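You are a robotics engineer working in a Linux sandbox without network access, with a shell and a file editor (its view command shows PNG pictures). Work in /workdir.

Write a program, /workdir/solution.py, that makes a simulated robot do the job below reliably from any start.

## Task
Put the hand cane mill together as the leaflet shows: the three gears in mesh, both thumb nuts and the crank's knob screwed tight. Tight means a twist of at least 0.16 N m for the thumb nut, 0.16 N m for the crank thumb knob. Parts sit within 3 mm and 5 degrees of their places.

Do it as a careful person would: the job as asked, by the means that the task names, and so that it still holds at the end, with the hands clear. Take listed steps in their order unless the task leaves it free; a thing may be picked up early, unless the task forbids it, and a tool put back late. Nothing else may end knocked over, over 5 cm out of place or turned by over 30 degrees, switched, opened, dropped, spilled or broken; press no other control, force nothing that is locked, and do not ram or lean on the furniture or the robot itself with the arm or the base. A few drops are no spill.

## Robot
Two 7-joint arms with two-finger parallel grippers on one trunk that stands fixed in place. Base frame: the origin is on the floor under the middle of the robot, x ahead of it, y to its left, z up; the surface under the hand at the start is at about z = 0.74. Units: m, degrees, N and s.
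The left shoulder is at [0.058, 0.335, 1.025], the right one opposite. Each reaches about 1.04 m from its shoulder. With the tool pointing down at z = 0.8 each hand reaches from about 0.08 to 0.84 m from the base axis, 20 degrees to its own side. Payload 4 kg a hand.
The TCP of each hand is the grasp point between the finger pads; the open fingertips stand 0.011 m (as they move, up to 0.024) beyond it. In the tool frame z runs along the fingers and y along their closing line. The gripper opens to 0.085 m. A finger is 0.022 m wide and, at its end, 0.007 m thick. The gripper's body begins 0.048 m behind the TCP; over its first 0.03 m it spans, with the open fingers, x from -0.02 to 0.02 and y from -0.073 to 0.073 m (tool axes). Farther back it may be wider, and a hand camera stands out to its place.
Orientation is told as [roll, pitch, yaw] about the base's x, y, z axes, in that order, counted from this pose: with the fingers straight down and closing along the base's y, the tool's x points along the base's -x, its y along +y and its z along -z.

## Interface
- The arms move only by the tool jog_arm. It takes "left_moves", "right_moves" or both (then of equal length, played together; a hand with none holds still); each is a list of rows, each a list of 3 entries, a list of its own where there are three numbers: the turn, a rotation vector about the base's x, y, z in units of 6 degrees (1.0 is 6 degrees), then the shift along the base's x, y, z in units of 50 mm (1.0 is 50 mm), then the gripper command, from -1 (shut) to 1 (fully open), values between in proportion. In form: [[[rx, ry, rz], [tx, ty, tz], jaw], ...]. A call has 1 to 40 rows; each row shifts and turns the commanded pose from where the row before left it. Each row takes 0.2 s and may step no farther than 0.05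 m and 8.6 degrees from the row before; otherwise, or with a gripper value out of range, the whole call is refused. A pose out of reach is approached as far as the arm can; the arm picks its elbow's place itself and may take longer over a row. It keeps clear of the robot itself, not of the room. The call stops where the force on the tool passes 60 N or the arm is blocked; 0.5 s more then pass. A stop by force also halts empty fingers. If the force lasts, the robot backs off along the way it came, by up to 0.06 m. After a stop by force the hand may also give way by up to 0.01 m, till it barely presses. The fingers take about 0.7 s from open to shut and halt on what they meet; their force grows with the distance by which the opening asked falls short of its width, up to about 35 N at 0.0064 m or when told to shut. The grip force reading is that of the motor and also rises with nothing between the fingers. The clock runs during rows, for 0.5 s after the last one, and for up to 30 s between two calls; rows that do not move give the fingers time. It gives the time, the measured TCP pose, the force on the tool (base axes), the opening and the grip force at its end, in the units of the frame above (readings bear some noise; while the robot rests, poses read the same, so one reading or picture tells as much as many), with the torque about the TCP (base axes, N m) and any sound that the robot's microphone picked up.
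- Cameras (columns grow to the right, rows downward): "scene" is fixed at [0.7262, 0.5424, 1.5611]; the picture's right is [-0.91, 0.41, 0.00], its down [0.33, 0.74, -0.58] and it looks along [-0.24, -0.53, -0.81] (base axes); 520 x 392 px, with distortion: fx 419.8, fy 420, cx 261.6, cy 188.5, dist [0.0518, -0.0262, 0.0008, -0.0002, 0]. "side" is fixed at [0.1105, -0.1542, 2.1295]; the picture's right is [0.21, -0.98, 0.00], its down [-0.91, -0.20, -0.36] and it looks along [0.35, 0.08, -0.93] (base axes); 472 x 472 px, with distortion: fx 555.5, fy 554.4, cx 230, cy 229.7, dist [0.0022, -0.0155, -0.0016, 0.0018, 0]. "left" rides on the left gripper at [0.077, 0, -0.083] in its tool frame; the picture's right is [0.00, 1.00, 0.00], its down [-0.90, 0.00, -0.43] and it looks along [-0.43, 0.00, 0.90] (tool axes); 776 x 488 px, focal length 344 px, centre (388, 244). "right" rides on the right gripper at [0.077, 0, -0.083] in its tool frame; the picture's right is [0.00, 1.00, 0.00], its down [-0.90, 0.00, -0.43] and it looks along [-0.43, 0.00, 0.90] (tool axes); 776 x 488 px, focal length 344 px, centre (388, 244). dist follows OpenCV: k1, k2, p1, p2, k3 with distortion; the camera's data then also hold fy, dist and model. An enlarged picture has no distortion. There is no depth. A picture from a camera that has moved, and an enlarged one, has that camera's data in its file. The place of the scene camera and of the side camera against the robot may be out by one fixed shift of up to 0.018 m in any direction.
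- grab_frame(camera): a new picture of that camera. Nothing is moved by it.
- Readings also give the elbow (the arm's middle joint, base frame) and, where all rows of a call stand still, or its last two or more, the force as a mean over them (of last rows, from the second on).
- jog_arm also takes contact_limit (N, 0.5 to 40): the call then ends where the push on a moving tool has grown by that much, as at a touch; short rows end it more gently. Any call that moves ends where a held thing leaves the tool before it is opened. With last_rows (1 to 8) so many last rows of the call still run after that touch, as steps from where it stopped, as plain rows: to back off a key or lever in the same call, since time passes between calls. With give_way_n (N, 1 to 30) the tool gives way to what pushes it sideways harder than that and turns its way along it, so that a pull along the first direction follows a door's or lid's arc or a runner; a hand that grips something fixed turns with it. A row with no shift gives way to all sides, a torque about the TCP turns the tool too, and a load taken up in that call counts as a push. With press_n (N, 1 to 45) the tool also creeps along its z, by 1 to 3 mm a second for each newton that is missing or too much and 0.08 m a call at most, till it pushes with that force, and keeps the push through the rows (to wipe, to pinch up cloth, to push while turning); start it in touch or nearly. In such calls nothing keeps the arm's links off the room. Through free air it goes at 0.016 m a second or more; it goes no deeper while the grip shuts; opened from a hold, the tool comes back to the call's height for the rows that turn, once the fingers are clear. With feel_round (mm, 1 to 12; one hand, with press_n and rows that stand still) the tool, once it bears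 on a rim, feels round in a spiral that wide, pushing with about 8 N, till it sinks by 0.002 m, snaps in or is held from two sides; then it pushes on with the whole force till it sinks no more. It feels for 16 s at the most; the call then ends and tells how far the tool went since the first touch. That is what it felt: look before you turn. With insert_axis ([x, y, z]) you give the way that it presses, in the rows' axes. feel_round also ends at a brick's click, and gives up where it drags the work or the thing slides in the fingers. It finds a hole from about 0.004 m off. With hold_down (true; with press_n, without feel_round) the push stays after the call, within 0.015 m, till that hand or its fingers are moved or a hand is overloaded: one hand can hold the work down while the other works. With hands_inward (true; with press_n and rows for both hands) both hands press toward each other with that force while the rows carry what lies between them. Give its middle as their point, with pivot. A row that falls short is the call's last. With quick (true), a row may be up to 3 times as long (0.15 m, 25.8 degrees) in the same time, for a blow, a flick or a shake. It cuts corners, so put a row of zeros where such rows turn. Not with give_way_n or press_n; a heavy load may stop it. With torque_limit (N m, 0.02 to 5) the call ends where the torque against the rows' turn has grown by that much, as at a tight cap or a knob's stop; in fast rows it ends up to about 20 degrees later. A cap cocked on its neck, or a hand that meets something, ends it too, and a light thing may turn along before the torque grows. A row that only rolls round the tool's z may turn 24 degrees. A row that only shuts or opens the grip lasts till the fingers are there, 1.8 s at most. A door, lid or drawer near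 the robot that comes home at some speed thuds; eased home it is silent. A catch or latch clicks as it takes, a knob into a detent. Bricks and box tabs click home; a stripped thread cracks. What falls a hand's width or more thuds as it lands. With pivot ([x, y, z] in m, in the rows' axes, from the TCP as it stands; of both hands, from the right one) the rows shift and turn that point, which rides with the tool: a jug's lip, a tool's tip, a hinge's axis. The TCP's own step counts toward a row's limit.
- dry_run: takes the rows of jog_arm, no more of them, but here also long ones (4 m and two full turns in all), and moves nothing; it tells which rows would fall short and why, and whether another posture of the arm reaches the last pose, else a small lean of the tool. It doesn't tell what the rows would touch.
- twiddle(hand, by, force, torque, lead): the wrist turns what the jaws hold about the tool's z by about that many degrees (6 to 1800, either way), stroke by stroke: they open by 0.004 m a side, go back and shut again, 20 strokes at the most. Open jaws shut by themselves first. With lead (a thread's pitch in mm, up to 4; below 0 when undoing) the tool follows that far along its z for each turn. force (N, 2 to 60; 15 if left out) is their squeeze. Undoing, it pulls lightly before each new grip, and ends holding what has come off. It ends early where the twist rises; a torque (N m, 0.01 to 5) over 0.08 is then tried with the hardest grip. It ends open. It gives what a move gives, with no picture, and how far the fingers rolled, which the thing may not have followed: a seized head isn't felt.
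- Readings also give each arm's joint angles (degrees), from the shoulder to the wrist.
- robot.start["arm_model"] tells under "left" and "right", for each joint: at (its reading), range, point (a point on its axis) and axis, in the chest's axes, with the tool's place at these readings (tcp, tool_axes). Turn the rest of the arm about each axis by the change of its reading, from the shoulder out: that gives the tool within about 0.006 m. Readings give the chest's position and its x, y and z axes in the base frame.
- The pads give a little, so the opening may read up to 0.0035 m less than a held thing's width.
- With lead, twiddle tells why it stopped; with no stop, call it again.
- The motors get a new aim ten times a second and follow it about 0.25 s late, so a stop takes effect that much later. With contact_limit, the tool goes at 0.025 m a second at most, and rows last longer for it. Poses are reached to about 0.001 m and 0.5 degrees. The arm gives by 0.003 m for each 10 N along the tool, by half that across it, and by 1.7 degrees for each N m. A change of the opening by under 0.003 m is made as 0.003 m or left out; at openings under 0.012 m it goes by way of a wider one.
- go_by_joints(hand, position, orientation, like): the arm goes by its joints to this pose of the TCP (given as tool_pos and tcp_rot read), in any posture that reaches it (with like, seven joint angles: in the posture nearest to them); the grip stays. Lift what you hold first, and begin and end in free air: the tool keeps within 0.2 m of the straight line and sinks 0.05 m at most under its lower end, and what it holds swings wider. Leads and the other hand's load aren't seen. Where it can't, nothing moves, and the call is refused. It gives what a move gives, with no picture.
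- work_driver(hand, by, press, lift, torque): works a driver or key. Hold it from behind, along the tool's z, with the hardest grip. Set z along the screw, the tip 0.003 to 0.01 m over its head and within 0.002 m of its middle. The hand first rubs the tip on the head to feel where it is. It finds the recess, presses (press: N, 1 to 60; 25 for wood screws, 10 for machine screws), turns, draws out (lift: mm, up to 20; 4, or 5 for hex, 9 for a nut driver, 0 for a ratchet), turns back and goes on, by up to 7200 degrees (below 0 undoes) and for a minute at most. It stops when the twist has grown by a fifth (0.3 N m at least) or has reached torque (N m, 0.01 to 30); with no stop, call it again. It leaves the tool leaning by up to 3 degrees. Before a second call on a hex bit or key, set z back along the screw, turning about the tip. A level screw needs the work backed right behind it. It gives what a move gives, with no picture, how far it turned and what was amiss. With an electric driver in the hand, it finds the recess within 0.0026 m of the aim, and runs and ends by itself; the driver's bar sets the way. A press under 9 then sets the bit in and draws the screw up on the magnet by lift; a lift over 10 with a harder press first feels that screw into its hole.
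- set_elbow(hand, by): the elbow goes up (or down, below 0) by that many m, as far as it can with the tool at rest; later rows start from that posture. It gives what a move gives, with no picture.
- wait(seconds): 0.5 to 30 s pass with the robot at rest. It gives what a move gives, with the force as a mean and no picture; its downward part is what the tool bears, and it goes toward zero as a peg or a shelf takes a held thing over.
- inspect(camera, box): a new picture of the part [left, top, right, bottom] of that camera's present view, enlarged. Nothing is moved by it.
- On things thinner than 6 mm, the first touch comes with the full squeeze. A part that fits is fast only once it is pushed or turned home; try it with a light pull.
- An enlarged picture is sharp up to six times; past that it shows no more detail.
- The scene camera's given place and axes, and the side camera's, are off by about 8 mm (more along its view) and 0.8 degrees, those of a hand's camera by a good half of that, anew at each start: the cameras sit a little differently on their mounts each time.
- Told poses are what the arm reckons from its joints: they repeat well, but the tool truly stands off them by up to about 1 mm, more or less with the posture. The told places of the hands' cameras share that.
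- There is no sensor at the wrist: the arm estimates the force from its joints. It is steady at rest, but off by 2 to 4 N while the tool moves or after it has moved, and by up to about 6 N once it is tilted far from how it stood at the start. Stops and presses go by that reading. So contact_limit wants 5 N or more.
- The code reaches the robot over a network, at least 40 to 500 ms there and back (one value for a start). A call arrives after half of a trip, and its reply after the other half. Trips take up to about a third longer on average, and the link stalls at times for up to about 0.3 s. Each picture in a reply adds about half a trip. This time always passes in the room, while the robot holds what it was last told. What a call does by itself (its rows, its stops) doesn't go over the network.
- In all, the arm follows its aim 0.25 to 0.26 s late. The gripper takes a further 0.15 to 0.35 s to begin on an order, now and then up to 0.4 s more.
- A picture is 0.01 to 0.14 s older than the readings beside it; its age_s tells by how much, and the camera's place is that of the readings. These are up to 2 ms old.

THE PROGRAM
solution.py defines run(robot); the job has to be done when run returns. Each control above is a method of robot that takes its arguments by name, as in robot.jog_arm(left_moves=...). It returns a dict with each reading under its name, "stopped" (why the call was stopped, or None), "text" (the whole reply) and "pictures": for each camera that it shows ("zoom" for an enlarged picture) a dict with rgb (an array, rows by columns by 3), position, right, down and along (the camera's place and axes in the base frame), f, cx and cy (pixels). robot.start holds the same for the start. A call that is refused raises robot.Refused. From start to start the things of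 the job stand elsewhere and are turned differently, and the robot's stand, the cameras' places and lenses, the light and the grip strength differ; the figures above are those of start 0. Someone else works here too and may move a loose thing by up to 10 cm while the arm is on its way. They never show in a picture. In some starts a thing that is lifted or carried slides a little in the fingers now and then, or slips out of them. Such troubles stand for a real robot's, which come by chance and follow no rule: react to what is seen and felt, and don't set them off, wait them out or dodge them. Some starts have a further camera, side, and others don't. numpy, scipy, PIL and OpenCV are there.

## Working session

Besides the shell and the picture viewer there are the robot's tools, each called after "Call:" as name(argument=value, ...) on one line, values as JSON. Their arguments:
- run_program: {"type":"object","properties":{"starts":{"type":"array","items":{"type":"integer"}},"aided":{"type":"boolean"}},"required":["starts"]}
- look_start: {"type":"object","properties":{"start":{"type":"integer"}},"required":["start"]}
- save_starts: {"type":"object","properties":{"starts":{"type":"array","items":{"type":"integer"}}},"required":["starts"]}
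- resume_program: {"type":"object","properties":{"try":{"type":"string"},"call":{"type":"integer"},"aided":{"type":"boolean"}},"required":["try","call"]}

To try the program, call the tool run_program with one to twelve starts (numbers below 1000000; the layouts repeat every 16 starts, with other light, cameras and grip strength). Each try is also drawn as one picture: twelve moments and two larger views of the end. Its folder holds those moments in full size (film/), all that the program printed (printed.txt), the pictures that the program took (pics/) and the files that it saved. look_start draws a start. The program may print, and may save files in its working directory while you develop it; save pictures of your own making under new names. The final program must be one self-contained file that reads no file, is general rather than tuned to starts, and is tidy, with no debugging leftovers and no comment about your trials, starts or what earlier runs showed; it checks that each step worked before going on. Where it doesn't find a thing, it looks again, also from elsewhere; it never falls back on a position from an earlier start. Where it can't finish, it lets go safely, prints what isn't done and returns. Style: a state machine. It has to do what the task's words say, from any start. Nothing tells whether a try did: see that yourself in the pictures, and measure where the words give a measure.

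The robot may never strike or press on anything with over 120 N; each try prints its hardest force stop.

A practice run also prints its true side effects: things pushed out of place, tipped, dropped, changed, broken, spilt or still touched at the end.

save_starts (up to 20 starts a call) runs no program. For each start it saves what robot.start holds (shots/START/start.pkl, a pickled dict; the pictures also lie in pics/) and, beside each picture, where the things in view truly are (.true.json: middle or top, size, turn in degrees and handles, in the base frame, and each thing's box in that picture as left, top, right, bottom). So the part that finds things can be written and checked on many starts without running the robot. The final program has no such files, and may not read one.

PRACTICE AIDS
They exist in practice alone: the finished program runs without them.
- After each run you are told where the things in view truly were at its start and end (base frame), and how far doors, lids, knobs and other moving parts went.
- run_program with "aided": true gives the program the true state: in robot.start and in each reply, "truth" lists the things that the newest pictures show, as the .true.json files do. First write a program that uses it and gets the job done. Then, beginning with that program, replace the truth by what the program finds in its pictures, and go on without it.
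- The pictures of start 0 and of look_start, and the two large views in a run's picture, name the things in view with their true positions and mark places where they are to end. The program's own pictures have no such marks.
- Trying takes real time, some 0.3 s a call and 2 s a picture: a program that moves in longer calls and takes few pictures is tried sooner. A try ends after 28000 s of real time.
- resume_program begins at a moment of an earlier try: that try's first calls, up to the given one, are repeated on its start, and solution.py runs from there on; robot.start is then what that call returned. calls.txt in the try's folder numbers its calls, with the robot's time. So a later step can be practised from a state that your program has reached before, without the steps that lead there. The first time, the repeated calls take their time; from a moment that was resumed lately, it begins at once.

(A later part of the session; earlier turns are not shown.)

```bash
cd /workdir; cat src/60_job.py
```

```text
# ---------------------------------------------------------------- the job

LOOKOUT = 60 * MM
THREAD_START = 9.5 * MM
SQUARE_PLAY = 3.5
TWISTS = (0.25,) * 6 + (0.19,) * 3
MOST_TROUBLES = 12


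class State(enum.Enum):
    EXPLORE = enum.auto()
    SEEK = enum.auto()
    CHOOSE = enum.auto()
    EXAMINE = enum.auto()
    TAKE = enum.auto()
    PASS = enum.auto()
    SET_DOWN = enum.auto()
    STEADY = enum.auto()
    CARRY = enum.auto()
    AIM = enum.auto()
    INSERT = enum.auto()
    SCREW = enum.auto()
    RELEASE = enum.auto()
    PRESS = enum.auto()
    CHECK = enum.auto()
    REVIEW = enum.auto()
    RECOVER = enum.auto()
    FINISH = enum.auto()
    END = enum.auto()


class Job:
    """The state machine: each state's method does one thing and returns the next state."""

    def __init__(self, robot):
        self.link = Link(robot)
        self.arms = left, right = Arm(self.link, "left"), Arm(self.link, "right")
        left.other, right.other = right, left
        self.scene = self.step = self.planner = self.taking = self.placing = None
        self.arm = self.part = self.seat = self.steadier = None
        self.keying, self.clearing, self.stuck, self.reviewed = 0.0, False, False, False
        self.troubles = self.troubles_in_hand = self.searches = self.sought = 0

    def run(self):
        state = State.EXPLORE
        state = DEV.__dict__.get('first', state)  #DEV
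        while state is not State.END:
            DEV.enter(self, state)  #DEV
            try:
                state = getattr(self, "on_" + state.name.lower())()
            except (Trouble, ValueError, IndexError, cv2.error) as trouble:
                DEV.log('TROUBLE', trouble if isinstance(trouble, Trouble) else __import__('traceback').format_exc())  #DEV
                print(f"{state.name.lower()}: {trouble}")
                self.troubles, self.stuck = self.troubles + 1, isinstance(trouble, NoWay)
                state = State.RECOVER if self.troubles <= MOST_TROUBLES else State.FINISH

    def open_steps(self):
        return [step for step in STEPS if not (self.scene and self.scene.seated_at(step))]

    def nearest_arm(self, spot):
        return min(self.arms, key=lambda arm: np.linalg.norm(arm.shoulder - spot))

    # ---- finding the parts

    def on_explore(self):
        base, views = find_base(self.arms), []
        for arm in self.arms[::-1]:
            park(unexplored(base), arm.other)
            calibration = calibrate(unexplored(base), arm)
            taken = survey(unexplored(calibration.base), arm)
            calibration.refine(taken)
            calibration.balance(taken)
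            base = calibration.base if arm.side < 0 else base
            arm.bias = calibration.base.p - base.p
            views += [view.shifted(-arm.bias) for view in taken]
        DEV.survey(views, base)  #DEV
        scene = Scene(base)
        scene.clutter = [find_leaflet(scene, views), *find_cloths(scene, views)]
        find_parts(scene, views, FAINT)
        self.scene = scene
        return State.SEEK if any(map(scene.missing, KINDS)) else State.CHOOSE

    def search(self, views, near):
        """Take stock of what the views clearly show, and return the fainter signs too."""
        DEV.survey(views, self.scene.base)  #DEV
        forget_absent(self.scene, views)
        return find_parts(self.scene, views, SURE, near)

    def search_round(self, spot, leans, count):
        scene, arm = wary(self.scene), self.nearest_arm(spot)
        park(scene, arm.other)
        views = [arm.look().shifted(-arm.bias) for _ in look_around(scene, arm, spot, (0.33, 0.38), leans, count)]
        return self.search(views, (spot, 0.2))

    def on_seek(self):
        """Look for the missing parts: round the places where they were, else all over the table and behind the mill.

        The longer a part is missed, the fainter a sign of it counts.
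        """
        scene, signs, self.part = self.scene, [], None
        for arm in self.arms:
            rise(arm, 35 * MM)
            arm.set_jaws(FULL_OPENING)
        while self.sought < len(scene.vacated):
            part, self.sought = scene.vacated[self.sought], self.sought + 1
            if scene.missing(part.kind):
                signs += self.search_round(np.append(part.middle[:2], TABLE_HEIGHT + 20 * MM), (0, 20, 30), 3)
        if any(map(scene.missing, KINDS)):
            offset, views = 0.08 * ((self.searches + 1) % 3 - 0.5), []
            for arm in self.arms:
                park(wary(scene), arm.other)
                views += [view.shifted(-arm.bias) for view in survey(wary(scene), arm, offset)]
            signs += self.search(views, (scene.base.p, 1.0) if self.searches else None)
            if any(map(scene.missing, KINDS)):
                signs += self.search_round(scene.base.p, (25, 40, 50), 5)
            adopt(scene, signs, FAINT - 0.03 * min(self.searches, 3))
            self.searches, self.sought = self.searches + 1, len(scene.vacated)
        return State.CHOOSE

    def plan(self, parts):
        """Choose one of the parts, an arm and a grip, and tell whether that can be done."""
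        self.planner = Planner(self.scene, self.step)
        self.taking = self.planner.best_taking(self.arms, parts)
        if self.taking:
            self.arm, self.part = self.taking.arm, self.taking.part
            DEV.log('plan', self.step.kind.name, self.arm.name, 'cost', self.taking.cost, 'width', self.taking.grip.width, self.taking.grip.opening, 'lean', angle_between((self.part.pose @ self.taking.grip.tool).axis, -UP), 'at', self.part.middle * 1000, 'tilt', self.part.pose.tilt)  #DEV
        return bool(self.taking)

    def on_choose(self):
        """Choose the next part of the leaflet, or a part that has to be put out of its way first."""
        scene, self.part, self.clearing = self.scene, None, False
        if not self.open_steps():
            return State.FINISH
        self.step = step = self.open_steps()[0]
        if step.kind is BRIDGE and not self.reviewed:
            return State.REVIEW
        begun = [part for part in scene.loose(step.kind) if over_seat(part, scene.base @ step.seat)]
        parts = begun or scene.strays(step.kind) or scene.loose(step.kind)
        if not parts:
            return State.SEEK if self.searches < 3 else State.FINISH
        if self.plan(parts):
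            return State.TAKE if begun else State.EXAMINE
        for other in filter(None, (in_the_way(scene, self.arms, step, part) for part in parts)):
            self.step, self.clearing = next(later for later in self.open_steps() if later.kind is other.kind), True
            if self.plan([other]):
                return State.EXAMINE
        scene.forget(parts[0])
        raise Trouble(f"no grip is found for the {step.kind.name}")

    def on_examine(self):
        """See from two sides exactly how the chosen part lies, and whether its neighbours are still there."""
        scene, arm, part, close, wide = self.scene, self.arm, self.part, [], []
        park(scene, arm.other)
        arm.set_jaws(FULL_OPENING)
        for _ in look_around(scene, arm, part.middle, (0.23, 0.29), (0, 20, 35), 2, part):
            close.append(arm.look(part.middle, 1.1 * part.shape.radius + 14 * MM))
            wide.append(arm.look())
        found = identify(scene, part, close)
        DEV.log('examined', found.kind.name, found.score, (found.pose(found.kind.shape.middle) - part.middle) * 1000, 'tilt', found.pose.tilt); [DEV.show('exam%d' % k, v, [(found.kind.shape, found.pose)], scene.occluders(part)) for k, v in enumerate(close)]; DEV.survey(close, scene.base, 'exam')  #DEV
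        if found.score < 0.3:
            scene.forget(part)
            raise Trouble(f"the {part.kind.name} is not where it was")
        part.pose = found.pose
        if found.kind is not part.kind and scene.loose(found.kind):
            part.trade_kinds(scene.loose(found.kind)[0])
            raise Trouble(f"the {found.kind.name} was taken for another roller")
        if forget_absent(scene, wide):
            raise Trouble("a part has been moved")
        if not self.plan([part]):
            raise Trouble(f"no grip is found for the {part.kind.name}")
        return State.TAKE

    # ---- getting hold of the part

    def grasp(self, arm, grip):
        """Come to the part, look at it closely and pinch it."""
        part = self.part
        arm.span = grip.width
        arm.set_jaws(grip.opening)
        travel(self.scene, arm, (part.pose @ grip.tool).backed(STANDOFF))
        view = arm.look(part.middle, part.shape.radius * 1.2 + 8 * MM)
        fit = refit(part, view, self.scene.occluders(part), arm.other.load is part)
        DEV.log('refit', fit.support, (fit.pose.p - part.pose.p) * 1000, rotvec(fit.pose.R @ part.pose.R.T)); DEV.show('take', view, [(part.shape, fit.pose)])  #DEV
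        if fit.support < 0.3:
            raise Trouble(f"the {part.kind.name} doesn't show where it was")
        part.pose = fit.pose
        tool = part.pose @ grip.tool
        arm.move(tool.backed(35 * MM))
        arm.feel(tool, 10)
        arm.set_jaws(0)
        DEV.log('shut', arm.read('gripper_width') * 1000, arm.read('grip_force'), tool.local(arm.pose.p) * 1000, arm.read('ft_force'))  #DEV
        if not arm.pinching:
            arm.shunned.append(tool)
            raise Trouble(f"the {part.kind.name} is not between the fingers")
        arm.load, self.troubles_in_hand = part, 0
        arm.hold = grip.hold.shifted(arm.pose.local(tool.p) * [1, 0, 1])

    def let_go(self, arm, back=STANDOFF):
        arm.load = None
        arm.set_jaws(max(arm.opening, arm.span + 2 * LETTING_GO + 1))
        arm.move(arm.aim.backed(back), 0.02)

    def look_at_load(self):
        """See how the part sits in the fingers, and tell whether that has changed much."""
        arm, part, before = self.arm, self.part, self.arm.hold
        if not arm.pinching:
            raise Trouble(f"the {part.kind.name} has slipped")
        view = arm.look(part.middle, part.shape.radius * 1.15 + 3 * MM)
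        fit = refit_held(part, arm.pose, view)
        DEV.show('hold', view, [(part.shape, fit.pose)])  #DEV
        if fit.support > 0.3:
            part.pose, arm.hold = fit.pose, arm.pose.inverse() @ fit.pose
        return (before.gap(arm.hold) > (3 * MM, 4)).any()

    def on_take(self):
        arm = self.arm
        park(self.scene, arm.other)
        self.grasp(arm, self.taking.grip)
        self.seat = self.scene.base @ self.step.seat
        if self.threaded_on():
            return State.STEADY if self.step.kind is KNOB else State.SCREW
        if over_seat(self.part, self.seat):
            arm.move(arm.aim.raised(self.step.entry * MM + HOVER), 0.015)
        else:
            arm.move(arm.aim.raised(30 * MM) if self.taking.grip.cost < MAKESHIFT else arm.aim.backed(STANDOFF), 0.015)
        self.look_at_load()
        return State.CARRY

    def on_pass(self):
        """Hand the part over to the other arm."""
        giver, taker = self.arm, self.arm.other
        meeting = self.planner.meeting(giver, self.part, giver.hold, giver.span)
        if meeting is None:
            return State.SET_DOWN
        DEV.log('meeting', meeting.cost, meeting.grip.width, meeting.pose.p * 1000, (meeting.pose @ giver.hold.inverse()).axis, (meeting.pose @ meeting.grip.tool).axis)  #DEV
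        park(self.scene, taker)
        travel(self.scene, giver, meeting.pose @ giver.hold.inverse())
        if self.look_at_load():
            return State.CARRY
        self.grasp(taker, meeting.grip)
        self.arm = taker
        self.let_go(giver)
        park(self.scene, giver)
        self.look_at_load()
        return State.CARRY

    def on_set_down(self):
        """Rest the part on a free place, to take it anew."""
        arm = self.arm
        park(self.scene, arm.other)
        tool = setting_down(self.scene, arm).tool
        if tool is None:
            raise Trouble(f"there is no place for the {self.part.kind.name}")
        travel(self.scene, arm, tool.raised(30 * MM))
        arm.feel(tool.raised(-8 * MM), 6)
        self.let_go(arm)
        self.troubles += 1
        return State.CHOOSE if self.troubles <= MOST_TROUBLES else State.FINISH

    def on_steady(self):
        """Have the other hand keep the crank from turning with the knob."""
        arm, crank = self.arm.other, self.scene.seated_at(STEPS[-2])
        tool = steadying(self.scene, arm, crank, self.scene.base @ self.step.seat).tool
        if tool is None:
            raise Trouble("the crank can't be held")
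        arm.span, self.steadier = 31, None
        arm.set_jaws(arm.span + 2 * SIDE_ROOM)
        travel(self.scene, arm, tool.backed(STANDOFF))
        arm.move(tool.backed(25 * MM))
        arm.feel(tool, 8)
        arm.set_jaws(0)
        DEV.log('steady', arm.read('gripper_width') * 1000, tool.axis, tool.R[:, 0], arm.read('ft_force'))  #DEV
        if not arm.pinching:
            arm.shunned.append(tool)
            raise Trouble("the crank's counterweight is not between the fingers")
        self.steadier = arm
        return State.SCREW if self.threaded_on() else State.CARRY

    # ---- bringing it to its seat

    def on_carry(self):
        arm = self.arm
        if self.clearing:
            return State.SET_DOWN
        self.placing = self.planner.placing(arm, self.part, arm.hold, arm.span)
        DEV.log('placing', self.placing.cost, self.placing.drop * 1000)  #DEV
        if self.placing is NOWHERE:
            return State.PASS
        if self.step.kind is KNOB and not self.steadier:
            return State.STEADY
        self.seat = self.placing.tool @ arm.hold
        if not self.steadier:
            park(self.scene, arm.other)
        lookout = within_reach(arm, self.placing.tool.raised(self.step.entry * MM + LOOKOUT))
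        if self.step.kind in KEYED:
            lookout = peeking(arm, lookout, self.seat.raised(12 * MM).p)
        travel(self.scene, arm, lookout)
        if self.look_at_load():
            raise Trouble(f"the {self.part.kind.name} has shifted in the fingers")
        return State.AIM

    def on_aim(self):
        arm, step, scene, seat = self.arm, self.step, self.scene, self.seat
        held = [(self.part.shape, self.part.pose)]
        view = arm.look(seat.raised(step.entry * MM / 2).p, 0.07)
        fit = fit_pose(scene.mill(), scene.base, [view], stiffness((0.8, 0.8, 0.5), 0.03), 1.2, held)
        shift = fit.pose.p - scene.base.p
        DEV.log('mill', fit.support, shift * 1000); DEV.show('mill', view, [(scene.mill(), fit.pose)], held)  #DEV
        self.keying = 0.0
        if step.kind in KEYED:
            roller = scene.roller_under(seat)
            view = arm.look(seat.raised(12 * MM).p, 0.025)
            others = held + [(shape, pose.shifted(shift)) for shape, pose in scene.occluders(roller, self.part)]
            fit = refit_square(roller, shift, view, others)
            DEV.log('square', fit.support, fit.count, fit.pose.yaw, 'was', roller.pose.yaw, (fit.pose.p - roller.pose.p - shift) * 1000); DEV.show('square', view, [(SQUARES[roller.kind], fit.pose)], others)  #DEV
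            if fit.support > 0.35 and fit.count > 40:
                shift[:2] = (fit.pose.p - roller.pose.p)[:2]
                roller.pose = Pose(roller.pose.p, turn_z(fit.pose.yaw))
            self.keying = scene.keying(seat)
        self.seat = seat.shifted(shift)
        entering = (self.seat.spun(self.keying) @ arm.hold.inverse()).raised(step.entry * MM)
        midway = within_reach(arm, entering.raised(LOOKOUT * 0.7))
        arm.follow(leg(arm.aim, midway, 0.03) + leg(midway, entering.raised(HOVER), 0.03))
        if self.look_at_load():
            raise Trouble(f"the {self.part.kind.name} has shifted in the fingers")
        return State.INSERT

    def height(self):
        """How far the part in the hand is above its seat."""
        return self.part.pose.p[2] - self.seat.p[2]

    def threaded_on(self):
        return self.step.kind in THREADED and over_seat(self.part, self.seat) and self.height() < THREAD_START

    def spin(self, degrees):
        """Turn the part in the hand about the upright."""
        arm = self.arm
        goal = arm.aim.turned(turn_z(degrees), (arm.aim @ arm.hold).p)
        count = 1 + int(abs(degrees) / 4)
        arm.follow([arm.aim.turned(turn_z(degrees * (k + 1) / count), (goal @ arm.hold).p) for k in range(count)])

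    def lower(self, height, enough, remedies):
        """Bring the part down to a height above its seat, trying the remedies where it catches above enough."""
        for remedy in [*remedies, None]:
            self.arm.feel(self.arm.aim.raised(height - self.height()), 8)
            DEV.log('down', 'left', self.height() * 1000, 'xy', (self.part.pose.p - self.seat.p)[:2] * 1000, 'force', self.arm.read('ft_force'))  #DEV
            if self.height() < enough:
                return
            if remedy:
                remedy()
        raise Trouble(f"the {self.part.kind.name} won't go down")

    def on_insert(self):
        arm, step = self.arm, self.step
        above = self.seat.spun(self.keying).raised((step.entry + 3) * MM)
        arm.settle(above @ arm.hold.inverse(), above.p, 0.5 * MM)
        feel_round = functools.partial(arm.press, 12, feel_round=3)
        remedies = [feel_round, feel_round]

        def wiggles(*turns):
            def wiggle(degrees):
                arm.move(arm.aim.raised(1.5 * MM))
                self.spin(degrees)
            return [functools.partial(wiggle, degrees) for degrees in turns]

        if step.kind in THREADED:
            self.lower(2 * MM, THREAD_START, remedies)
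            return State.SCREW
        if step.kind in KEYED:
            on_square = 12.5 * MM if step.kind is GEAR else 2 * MM
            self.lower(on_square, on_square + 2.5 * MM, wiggles(5, -10, 5) + remedies)
            overshoot = np.sign(self.keying) * min(abs(self.keying), SQUARE_PLAY)
            self.spin(wrap(self.seat.yaw - self.part.pose.yaw) - overshoot)
            self.spin(overshoot)
            remedies = wiggles(5, -10, 15, -20)
        if step.kind is BUSH:
            remedies.insert(0, functools.partial(arm.press, 25))
        drop = self.placing.drop
        self.lower(drop or -1.5 * MM, max(drop + 2 * MM, 5 * MM), remedies)
        return State.RELEASE

    def pinch_anew(self):
        """Let go of the nut on its thread, and take it again as squarely as the arm can."""
        arm = self.arm
        arm.set_jaws(arm.span + 2 * SIDE_ROOM)
        arm.move(most_upright(arm, arm.aim, arm.aim(arm.hold(self.part.shape.middle))), 0.01)
        arm.set_jaws(0)
        DEV.log('anew', angle_between(arm.pose.axis, -UP), arm.read('gripper_width') * 1000, (arm.pose(arm.hold(self.part.shape.middle)) - self.seat(self.part.shape.middle)) * 1000, arm.read('ft_force'))  #DEV
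        if not arm.pinching:
            raise Trouble(f"the {self.part.kind.name} is not between the fingers")

    def on_screw(self):
        """Run the nut down until it resists, give it a firm last turn, and feel whether it holds."""
        arm = self.arm
        arm.twiddle(120, TWISTS[0])
        for twist in TWISTS:
            self.pinch_anew()
            if arm.twiddle(1800, twist):
                opening = arm.opening
                arm.move(arm.aim.spun(-20))
                arm.move(arm.aim.spun(4))
                arm.set_jaws(0)
                arm.play([arm.aim.spun(3 * k) for k in (1, 2, 3, 4, 5, 6, 6, 6)])
                arm.set_jaws(opening)
                if arm.twiddle(90, twist):
                    self.part.tight = True
                    return State.RELEASE
        raise Trouble(f"the {self.part.kind.name} won't get tight")

    def on_release(self):
        self.let_go(self.arm)
        if self.steadier:
            self.let_go(self.steadier)
            self.steadier = None
        return State.PRESS if self.step.kind is BUSH else State.CHECK

    def on_press(self):
        """Push a bush home with the shut fingertips."""
        scene, top = self.scene, (self.scene.base @ self.step.seat).raised(BUSH_HEIGHT * MM).p
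        options = {arm: pressing(scene, arm, self.part, top + arm.bias) for arm in self.arms}
        self.arm = arm = min(options, key=lambda arm: options[arm].cost + 20 * (arm is not self.arm))
        tool = options[arm].tool
        if tool is None:
            raise Trouble("the bush can't be reached to press it")
        park(scene, arm.other)
        arm.set_jaws(0)
        travel(scene, arm, tool.raised(16 * MM))
        arm.feel(tool.raised(-3 * MM), 8)
        DEV.log('press touch', arm.name, (arm.pose.p - tool.p) * 1000, arm.read('ft_force'))  #DEV
        for newtons in (25, 35, 45, 45):
            arm.press(newtons, 10)
            DEV.log('pressed', (arm.pose.p - tool.p) * 1000, arm.read('ft_force'))  #DEV
            arm.move(tool.raised(max(arm.pose.p[2] - tool.p[2], 0) + 6 * MM), 0.005)
            arm.feel(tool.raised(-3 * MM), 8)
            DEV.log('press touch', (arm.pose.p - tool.p) * 1000, arm.read('ft_force'))  #DEV
            if arm.pose.p[2] - tool.p[2] < MM:
                break
        arm.move(arm.aim.raised(10 * MM), 0.01)
        arm.opening = 40
        arm.move(arm.aim.backed(STANDOFF - 20 * MM), 0.02)
        return State.CHECK

    def on_check(self):
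        """See whether the part sits in its place; where in doubt, and at the thin guide, look from two more sides."""
        scene, arm, part, step = self.scene, self.arm, self.part, self.step
        seat = scene.base @ step.seat
        seat = seat.spun(Pose(R=seat.R.T @ part.pose.R).yaw)
        middle, radius = seat(part.shape.middle), part.shape.radius * 1.2 + 25 * MM
        fit = sitting(scene, part, seat, step.entry, [arm.look(middle, radius)])
        if step.kind is GUIDE or fit.support < 0.3 or fit.pose.p[2] - seat.p[2] > 2.5 * MM:
            part.pose = seat.raised(step.entry * MM / 2)
            arm.set_jaws(FULL_OPENING)
            views = [arm.look(middle, radius) for _ in look_around(scene, arm, middle, (0.25, 0.3), (35, 50), 2, part)]
            fit = sitting(scene, part, seat, step.entry, views)
        part.pose = fit.pose
        if fit.support < 0.25:
            scene.forget(part)
            raise Trouble(f"the {part.kind.name} is not in its place")
        if fit.pose.p[2] - seat.p[2] > 2.8 * MM or (step.kind in THREADED and not part.tight):
            self.part = None
            raise Trouble(f"the {part.kind.name} is not home")
        part.pose, part.step, part.margin = seat.spun(Pose(R=seat.R.T @ fit.pose.R).yaw), step, 1.2 * MM
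        if step.kind in KEYED:
            roller = scene.roller_under(seat)
            roller.pose = Pose(roller.pose.p, part.pose.R)
        self.troubles = self.searches = 0
        for arm in self.arms:
            arm.shunned = []
        return State.CHOOSE

    def on_review(self):
        """Have the guide checked once more, before the bridge shuts it in."""
        self.step, self.part, self.reviewed = STEPS[0], self.scene.seated_at(STEPS[0]), True
        self.arm, self.part.step = self.nearest_arm(self.part.middle), None
        park(self.scene, self.arm.other)
        return State.CHECK

    # ---- when something went wrong, and at the end

    def withdraw(self, arm):
        """Open an empty hand and draw it back, if it is close to anything."""
        P = arm.pose(fingers_shape(arm.width).skin)
        if any(thing.distance(P) < 20 * MM for thing in self.scene.things() + [arm.other.body]):
            arm.set_jaws(max(arm.opening, arm.span + 2 * SIDE_ROOM, arm.width + 4))
            arm.move(within_reach(arm, arm.aim.backed(STANDOFF)), 0.02)

    def on_recover(self):
        """Get the hands clear, and go on from where the part now is."""
        scene, part = self.scene, self.part
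        if scene is None:
            return State.EXPLORE
        self.steadier, dropped = None, False
        for arm in sorted(self.arms, key=lambda arm: arm.load is not None):
            arm.play([arm.aim] * 3)
            if arm.load and not (arm.opening == 0 and arm.width > max(arm.span / 3, 2)):
                arm.load, dropped = None, True
            if arm.load:
                self.arm, arm.span = arm, arm.span if arm.pinching else arm.width
            else:
                self.withdraw(arm)
        seat, loaded = self.step and scene.base @ self.step.seat, self.arm and self.arm.load
        if loaded:
            clear = seat.p[2] + self.step.entry * MM + 2 * HOVER if over_seat(part, seat) else part.pose.p[2] + HOVER
            self.arm.move(within_reach(self.arm, self.arm.aim.raised(max(clear - part.pose.p[2], 0))), 0.015)
        for arm in self.arms if self.stuck else ():
            park(wary(scene), arm)
        if loaded:
            self.troubles_in_hand += 1
            return State.CARRY if self.troubles_in_hand % 4 else State.SET_DOWN
        if part in scene.parts and over_seat(part, seat):
            return State.CHECK
        if dropped and part in scene.parts:
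            scene.forget(part)
        return State.SEEK if self.sought < len(scene.vacated) else State.CHOOSE

    def on_finish(self):
        """Leave nothing in the hands, take them clear of the work, and tell what isn't done."""
        for arm in self.arms if self.scene else ():
            with contextlib.suppress(Trouble, ValueError, IndexError):
                if arm.load:
                    self.arm, self.part = arm, arm.load
                    self.on_set_down()
                self.withdraw(arm)
                park(self.scene, arm)
        for step in self.open_steps():
            print(f"not done: the {step.kind.name} is not fitted")
        return State.END


def run(robot):
    Job(robot).run()
```

```bash
cd /workdir; cat src/00_header.py src/40_scene.py src/46_looking.py src/50_survey.py
```

```text
"""Assembles the hand cane mill in the order of its leaflet."""

import collections
import contextlib
import copy
import enum
import functools
import itertools

import cv2
import numpy as np
from scipy.optimize import least_squares
from scipy.spatial.transform import Rotation


# ---------------------------------------------------------------- what stands where

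FAR = 30 * MM

Top = collections.namedtuple("Top", "z x y")
TABLE_TOP = Top(-30, (-440, 340), (-560, 620))
BOARD_TOP = Top(-22, (-170, 149), (-400, 400))
RAIL_TOPS = Top(-14, (55, 125), (-329, -201))
BASE_TOP = Top(0, (-68, 68), (-104, 104))
MILL_TOPS = ((BUSH, Top(8, (-60, 60), (-75, 75))), (SHORT_ROLLER, Top(68, (-55, 55), (-95, 95))),
             (BRIDGE, Top(80, (-35, 35), (-98, 98))), (GEAR, Top(92, (-50, 50), (-95, 95))),
             (GEAR, Top(104, (-40, 40), (-55, 55))), (CRANK, Top(115, (0, 36), (-80, 70))))


class Thing:
    """A shape at its place; the hands keep margin (mm) away from it."""

    def __init__(self, shape, pose, margin):
        self.shape, self.pose, self.margin = shape, pose, margin * MM

    @property
    def middle(self):
        return self.pose(self.shape.middle)

    def distance(self, P):
        """The least distance of the points from this thing, counted up to FAR."""
        hull = self.pose(self.shape.hull)
        P = P[P[:, 2] < hull[:, 2].max() + FAR]
        P = P[((P > hull.min(0) - FAR) & (P < hull.max(0) + FAR)).all(1)]
        return min(self.shape.distance(self.pose.local(P)).min(), FAR) if len(P) else FAR


class Part(Thing):
    def __init__(self, kind, pose):
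        super().__init__(kind.shape, pose, kind.margin)
        self.kind, self.step, self.tight = kind, None, False

    def trade_kinds(self, other):
        self.kind, other.kind = other.kind, self.kind
        self.shape, other.shape = self.kind.shape, other.kind.shape


def over_seat(part, seat):
    return np.hypot(*(part.pose.p - seat.p)[:2]) < 8 * MM and part.pose.tilt < 25


def crowding(P, things, least=1.0):
    """A cost for how near the points come to the things; infinite within that share of a thing's margin."""
    cost = 0.0
    for thing in things:
        margins = thing.distance(P) / thing.margin
        if margins < least:
            return np.inf
        cost += 4 * max(0.0, 3 - margins) ** 2 + 200 * max(0.0, 1 - margins)
    return cost


class Scene:
    """The base with its board and table, the parts, and whatever else is in the way."""

    def __init__(self, base):
        self.base = base
        self.table, self.board = Thing(TABLE, base, 0.7), Thing(BOARD, base, 0.7)
        self.fixed = [self.table, self.board, Thing(BASE, base, 1.0), Thing(FIXTURES, base, 1.0)]
        self.clutter, self.parts, self.vacated = [], [], []

    def things(self, *without):
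        return [thing for thing in self.fixed + self.clutter + self.parts if thing not in without]

    def loose(self, *kinds):
        return [part for part in self.parts if part.kind in kinds and part.step is None]

    def strays(self, kind):
        """The loose parts of this kind that lie on the mill."""
        return [part for part in self.loose(kind)
                if (np.abs(self.base.local(part.middle)[:2]) < np.array([BASE_TOP.x[1], BASE_TOP.y[1]]) * MM).all()]

    def forget(self, part):
        """Note that the part is not where it was thought to be."""
        self.parts.remove(part)
        self.vacated.append(part)

    def seated(self):
        return [part for part in self.parts if part.step is not None]

    def seated_at(self, step):
        return next((part for part in self.parts if part.step is step), None)

    def roller_under(self, seat):
        rollers = [part for part in self.seated() if part.kind in ROLLERS]
        return min(rollers, key=lambda roller: np.linalg.norm(roller.pose.p - seat.p), default=None)

    def keying(self, seat):
        """The turn from its seat with which a square bore meets the roller under it."""
        roller = self.roller_under(seat)
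        return wrap(roller.pose.yaw - seat.yaw, 90) if roller else 0.0

    def tops(self):
        """The level tops that a part can come to lie on, in the base's frame."""
        fitted = [part.kind for part in self.seated()]
        return [TABLE_TOP, BOARD_TOP, RAIL_TOPS, BASE_TOP] + [top for kind, top in MILL_TOPS if kind in fitted]

    def depth(self, P, things):
        """How deep each point lies inside the things (below 0 outside them)."""
        return -np.min([thing.shape.distance(thing.pose.local(P)) for thing in things], 0)

    def overlap(self, kind, pose):
        """How deep a part in this pose would reach into anything else; infinite if its middle is taken."""
        solid = [thing for thing in self.things() if thing.shape is not FIXTURES]
        depth = self.depth(pose(np.vstack([kind.shape.middle, kind.shape.skin, kind.shape.flesh])), solid)
        return depth.max() if depth[0] < 0 else np.inf

    def missing(self, kind):
        return kind.count - sum(part.kind is kind for part in self.parts)

    def without(self, part):
        scene = copy.copy(self)
        scene.parts = [other for other in self.parts if other is not part]
        return scene

    def mill(self):
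        """The base with all that sits on it, in the base's frame."""
        return Assembly([(BASE, Pose())]
                        + [(part.shape, self.base.inverse() @ part.pose) for part in self.seated()])

    def occluders(self, *without):
        return [(thing.shape, thing.pose) for thing in self.things(self.table, self.board, *without)]


# ---------------------------------------------------------------- looking at a part closely

RESTING = stiffness((4, 4, 0.3), (0.15, 0.15, 10))
OFFERED = stiffness(2, (1, 1, 3))


def refit(part, view, others, offered):
    """The pose of a part that lies about or is held out by the other hand, near where it is thought to be."""
    spins = (0, -4, 4, -8, 8) if part.kind.period else (0,)
    known, across = (OFFERED, view.camera.p - part.middle) if offered else (RESTING, UP)
    return align(part.shape, [part.pose.spun(spin) for spin in spins], [view.tinted(part.kind.looks.edge_tint)],
                 6 * MM, known, 3, others, across)


def refit_square(roller, shift, view, others):
    """A seated roller's pose, by the square end of its shaft."""
    shape, known = SQUARES[roller.kind], stiffness((0.6, 0.6, 0.4), (0.1, 0.1, 10))
    fits = [fit_pose(shape, roller.pose.shifted(shift).spun(spin), [view], known, 1.0, others)
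            for spin in range(0, 90, 10)]
    return max(fits, key=lambda fit: fit.support)


def covered(shape, pose, view):
    """The share of a tinted view's colour that lies within the shape's outline."""
    if view.mask is None:
        return 1.0
    colour, inside = cv2.erode(view.mask, np.ones((9, 9))), np.zeros(view.mask.shape, np.uint8)
    cv2.fillConvexPoly(inside, cv2.convexHull(np.round(view.project(pose(shape.skin))).astype(np.int32)), 1)
    return float((colour * inside).sum() / max(colour.sum(), 1))


def refit_held(part, tool, view):
    """The pose of a part between the pads: as it was, unless the picture shows that it slid down or swung."""
    view, closing = view.tinted(part.kind.looks.edge_tint), tool.R[:, 1]
    across = unit(np.cross(closing, part.pose.axis + 0.1 * tool.axis))
    axes = np.column_stack([across, closing, np.cross(across, closing)])
    pinch, skew = tool((0, 0, 0.01)), angle_between(closing, part.pose.axis) - 90

    def fits(poses, shift_mm, turn_degrees, start_mm):
        known = stiffness(shift_mm, turn_degrees, axes)
        return [fit_pose(part.shape, pose, [view], known, start_mm) for pose in poses]

    def rating(fit, doubt):
        return (fit.support + fit.weakest) / 2 * covered(part.shape, fit.pose, view) - doubt

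    righted = [part.pose.turned(turn(across, -share * skew), pinch) for share in (0.5, 1) if 2 < abs(skew) < 15]
    same = fits([part.pose, *righted], (0.5, 0.3, 0.5), (0.3, 0.5, 1.5), 0.6)
    down = unit(closing * closing[2] - UP + 0.05 * tool.axis)
    slid = fits([part.pose.shifted(down * way * MM) for way in range(3, 20, 2)], (1, 0.3, 1), (0.3, 1.5, 1.5), 0.8)
    swings = [part.pose.turned(turn(closing, swing), pinch) for swing in range(-24, 25, 2)]
    edges = EdgeMap(view, np.linalg.norm(part.middle - view.camera.p), 0.5 * MM)
    placings = best_placings([edges], part.shape, swings, grid_shifts(12 * MM, MM) @ axes[:, [0, 2, 1]].T, 4, 2 * MM)
    swung = fits([pose for _, pose in placings], (2, 0.5, 2), (1, 3, 5), 1.0)
    ratings = ([rating(fit, 0) for fit in same]
               + [rating(fit, 0.03 + 2 * part.pose.gap(fit.pose)[0]) for fit in slid]
               + [rating(fit, 0.08 + 0.004 * angle_between(fit.pose.axis, part.pose.axis)) for fit in swung])
    best = (same + slid + swung)[int(np.argmax(ratings))]
    DEV.log('   held', int(np.argmax(ratings)), 'ratings', np.array(ratings), 'best', best.support, best.count, (best.pose.p - part.pose.p) @ tool.R * 1000, rotvec(best.pose.R @ part.pose.R.T) @ tool.R)  #DEV
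    return best


def sitting(scene, part, seat, entry, views):
    """How the part sits on the mill: in its seat, unless the views clearly show it higher."""
    mill, others, aligned = scene.mill(), scene.occluders(part), []
    for view in views:
        fit = fit_pose(mill, scene.base, [view], stiffness((0.8, 0.8, 0.5), 0.03), 1.2, [(part.shape, seat)])
        aligned.append(view.shifted(scene.base.p - fit.pose.p).tinted(part.kind.looks.edge_tint))
    known = stiffness((0.4, 0.4, 0.8), (0.7, 0.7, 5))
    home, *higher = [fit_pose(part.shape, seat.raised(height * MM), aligned, known, 1.0, others)
                     for height in np.arange(0, min(entry, 24) + 3, 3)]
    best = max(higher, key=lambda fit: fit.support)
    DEV.log('sitting', home.support, home.count, (home.pose.p - seat.p) * 1000, 'yaw', home.pose.yaw, 'higher', best.support, (best.pose.p - seat.p) * 1000); [DEV.show('check', v, [(part.shape, home.pose)], others) for v in aligned]  #DEV
    return best if best.support > 1.12 * home.support + 0.02 else home

# ---------------------------------------------------------------- getting to know the room

TABLE_HEIGHT = 0.74
BASE_HEIGHT = 30 * MM
TALLEST_PART = 150 * MM
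PARKED_JOINTS = [-34, 22, -17, 83, 6, 76, -3]


def parking_pose(arm):
    return Pose((0.48, 0.50 * arm.side, 1.03), turn_z(180 + 20 * arm.side) @ DOWN)


def rise(arm, clearance):
    """Lift the hand and its load this far above the tallest part."""
    lack = TABLE_HEIGHT + TALLEST_PART + clearance - arm.pose(arm.skin)[:, 2].min()
    if lack > 0:
        arm.move(within_reach(arm, arm.aim.raised(lack)))


def park(scene, arm):
    """Bring the arm aside, in its usual posture."""
    goal = parking_pose(arm)
    if arm.pose.gap(goal)[0] > 0.03:
        try:
            travel(scene, arm, goal)
        except NoWay:
            rise(arm, 110 * MM)
            arm.go_by_joints(goal, PARKED_JOINTS)
        DEV.log('parked', arm.name, arm.read('joint angles'))  #DEV
    if np.abs(arm.read("joint angles") - PARKED_JOINTS).max() > 45:
        with contextlib.suppress(Trouble):
            arm.go_by_joints(goal, PARKED_JOINTS)
        DEV.log('unfolded', arm.name, arm.read('joint angles'))  #DEV


def go_to_best(scene, arm, tools, costs):
    """Take the cheapest of these tool poses that is free and can be reached."""
    if arm.folded:
        park(scene, arm)
    costs = costs + arm.strain(tools) + 0.04 * angle_between(tools.R[..., 0], arm.pose.R[:, 0])
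    things, failures = scene.things(arm.load) + [arm.other.body], 0
    for k in np.argsort(costs)[:min(np.isfinite(costs).sum(), 300)]:
        P = swept(arm.width, [tools[k]])
        if failures < 8 and not arm.flips(tools[k]) and all(thing.distance(P) > 22 * MM for thing in things):
            try:
                return travel(scene, arm, tools[k])
            except NoWay:
                failures += 1
    raise NoWay(f"the {arm.name} camera finds no place to look from")


def look_down(scene, arm, spot, height=0.33):
    """A whole picture from about straight above a spot."""
    tools = viewpoints(arm, spot, (height, height + 0.05), (0, 15, 30))
    cameras = tools @ arm.eye
    go_to_best(scene, arm, tools, 2 * angle_between(cameras.axis, -UP) + 100 * (cameras.p[:, 2] - spot[2]))
    return arm.look()


def look_around(scene, arm, target, distances, leans, count, ignoring=None):
    """Come to one viewpoint after another, well apart and with the target in plain sight."""
    tools = viewpoints(arm, target, distances, leans)
    eyes = (tools @ arm.eye).p
    costs = 100 * np.linalg.norm(eyes - target, axis=1)
    for shape, pose in scene.occluders(ignoring):
        for offset in 12 * MM * np.array([(1, 0, 1), (-1, 0, 1), (0, 1, 1), (0, -1, 1)]):
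            costs = costs + 15 * shape.hides(pose.local(eyes), pose.local(target + offset))
    for _ in range(count):
        go_to_best(scene, arm, tools, costs)
        yield
        costs = costs + 2 * np.maximum(40 - angle_between(eyes - target, arm.pose(arm.eye.p) - target), 0)


def wary(scene):
    """The scene while parts are unaccounted for: nothing may come as low as the tallest of them."""
    scene = copy.copy(scene)
    scene.clutter = scene.clutter + [Thing(TABLE, scene.base.raised(TALLEST_PART), 5)]
    return scene


def unexplored(base):
    scene = Scene(base)
    scene.clutter = [Thing(BACKGROUND, base, 5)]
    return wary(scene)


def find_base(arms):
    """Look over the table until the base shows."""
    left, right = arms
    scene = unexplored(Pose((0.75, 0, TABLE_HEIGHT + BASE_HEIGHT)))
    for arm, x, y in ((right, 0.62, -0.17), (right, 0.70, -0.40), (left, 0.62, 0.20), (right, 0.40, -0.17)):
        park(scene, arm.other)
        view = look_down(scene, arm, np.array([x, y, TABLE_HEIGHT]), 0.42)
        poses = [Pose((x, y, scene.base.p[2]), turn_z(yaw)) for yaw in range(-180, 180, 3)]
        placings = best_placings([EdgeMap(view, 0.4, 2.5 * MM)], BASE, poses, grid_shifts(0.24, 0.005), 3, 0.03)
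        fit = max((sight_base(view, pose) for _, pose in placings), key=lambda fit: fit.support)
        DEV.log('base', fit.support, fit.pose.p * 1000, fit.pose.yaw)  #DEV
        if fit.support > 0.4:
            return Pose((*fit.pose.p[:2], scene.base.p[2]), turn_z(fit.pose.yaw))
    raise Trouble("the mill's base is nowhere to be seen")


def calibrate(scene, arm):
    """Learn how the hand's camera truly sits, from its view of the pads and from views of the base."""
    calibration = Calibration(arm.mount, scene.base)
    arm.set_jaws(55)
    pads = arm.look(arm.pose((0.011, 0, -0.004)), 0.034), arm.pose, float(arm.read("gripper_width")) / MM
    arm.set_jaws(FULL_OPENING)
    target = scene.base.raised(0.02).p
    tools = viewpoints(arm, target, (0.28, 0.33), (0, 15, 30, 45), aside=-6)
    costs = 150 * np.linalg.norm(tools.p - target, axis=1)
    for _ in range(7):
        go_to_best(scene, arm, tools, costs)
        view = arm.look(target, 0.115)
        calibration.note_base(view, sight_base(view, scene.base), CLOSE_SIGHT)
        costs = costs + 1.5 * np.maximum(35 - angle_between(tools.axis, arm.pose.axis), 0)
        costs = costs + 0.3 * np.maximum(50 - angle_between(tools.R[..., 1], arm.pose.R[:, 1]), 0)
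        if len(calibration.sightings) >= 4 and calibration.solve() < 3:
            calibration.note_pads(*pads)
            if (calibration.anchors or len(calibration.sightings) >= 6) and calibration.solve() < 3:
                return calibration
            calibration.anchors.clear()
    raise Trouble(f"the {arm.name} camera can't be calibrated")


def survey(scene, arm, offset=0.0):
    """Pictures from above of this arm's side of the table."""
    views = []
    for k, y in enumerate((0, -0.22, -0.44) if arm.side < 0 else (0.22, 0.44)):
        for x in (-0.24, -0.04, 0.16)[::1 if k % 2 else -1]:
            views.append(look_down(scene, arm, scene.base((x - offset, y + offset, -BASE_HEIGHT))))
    return views
```

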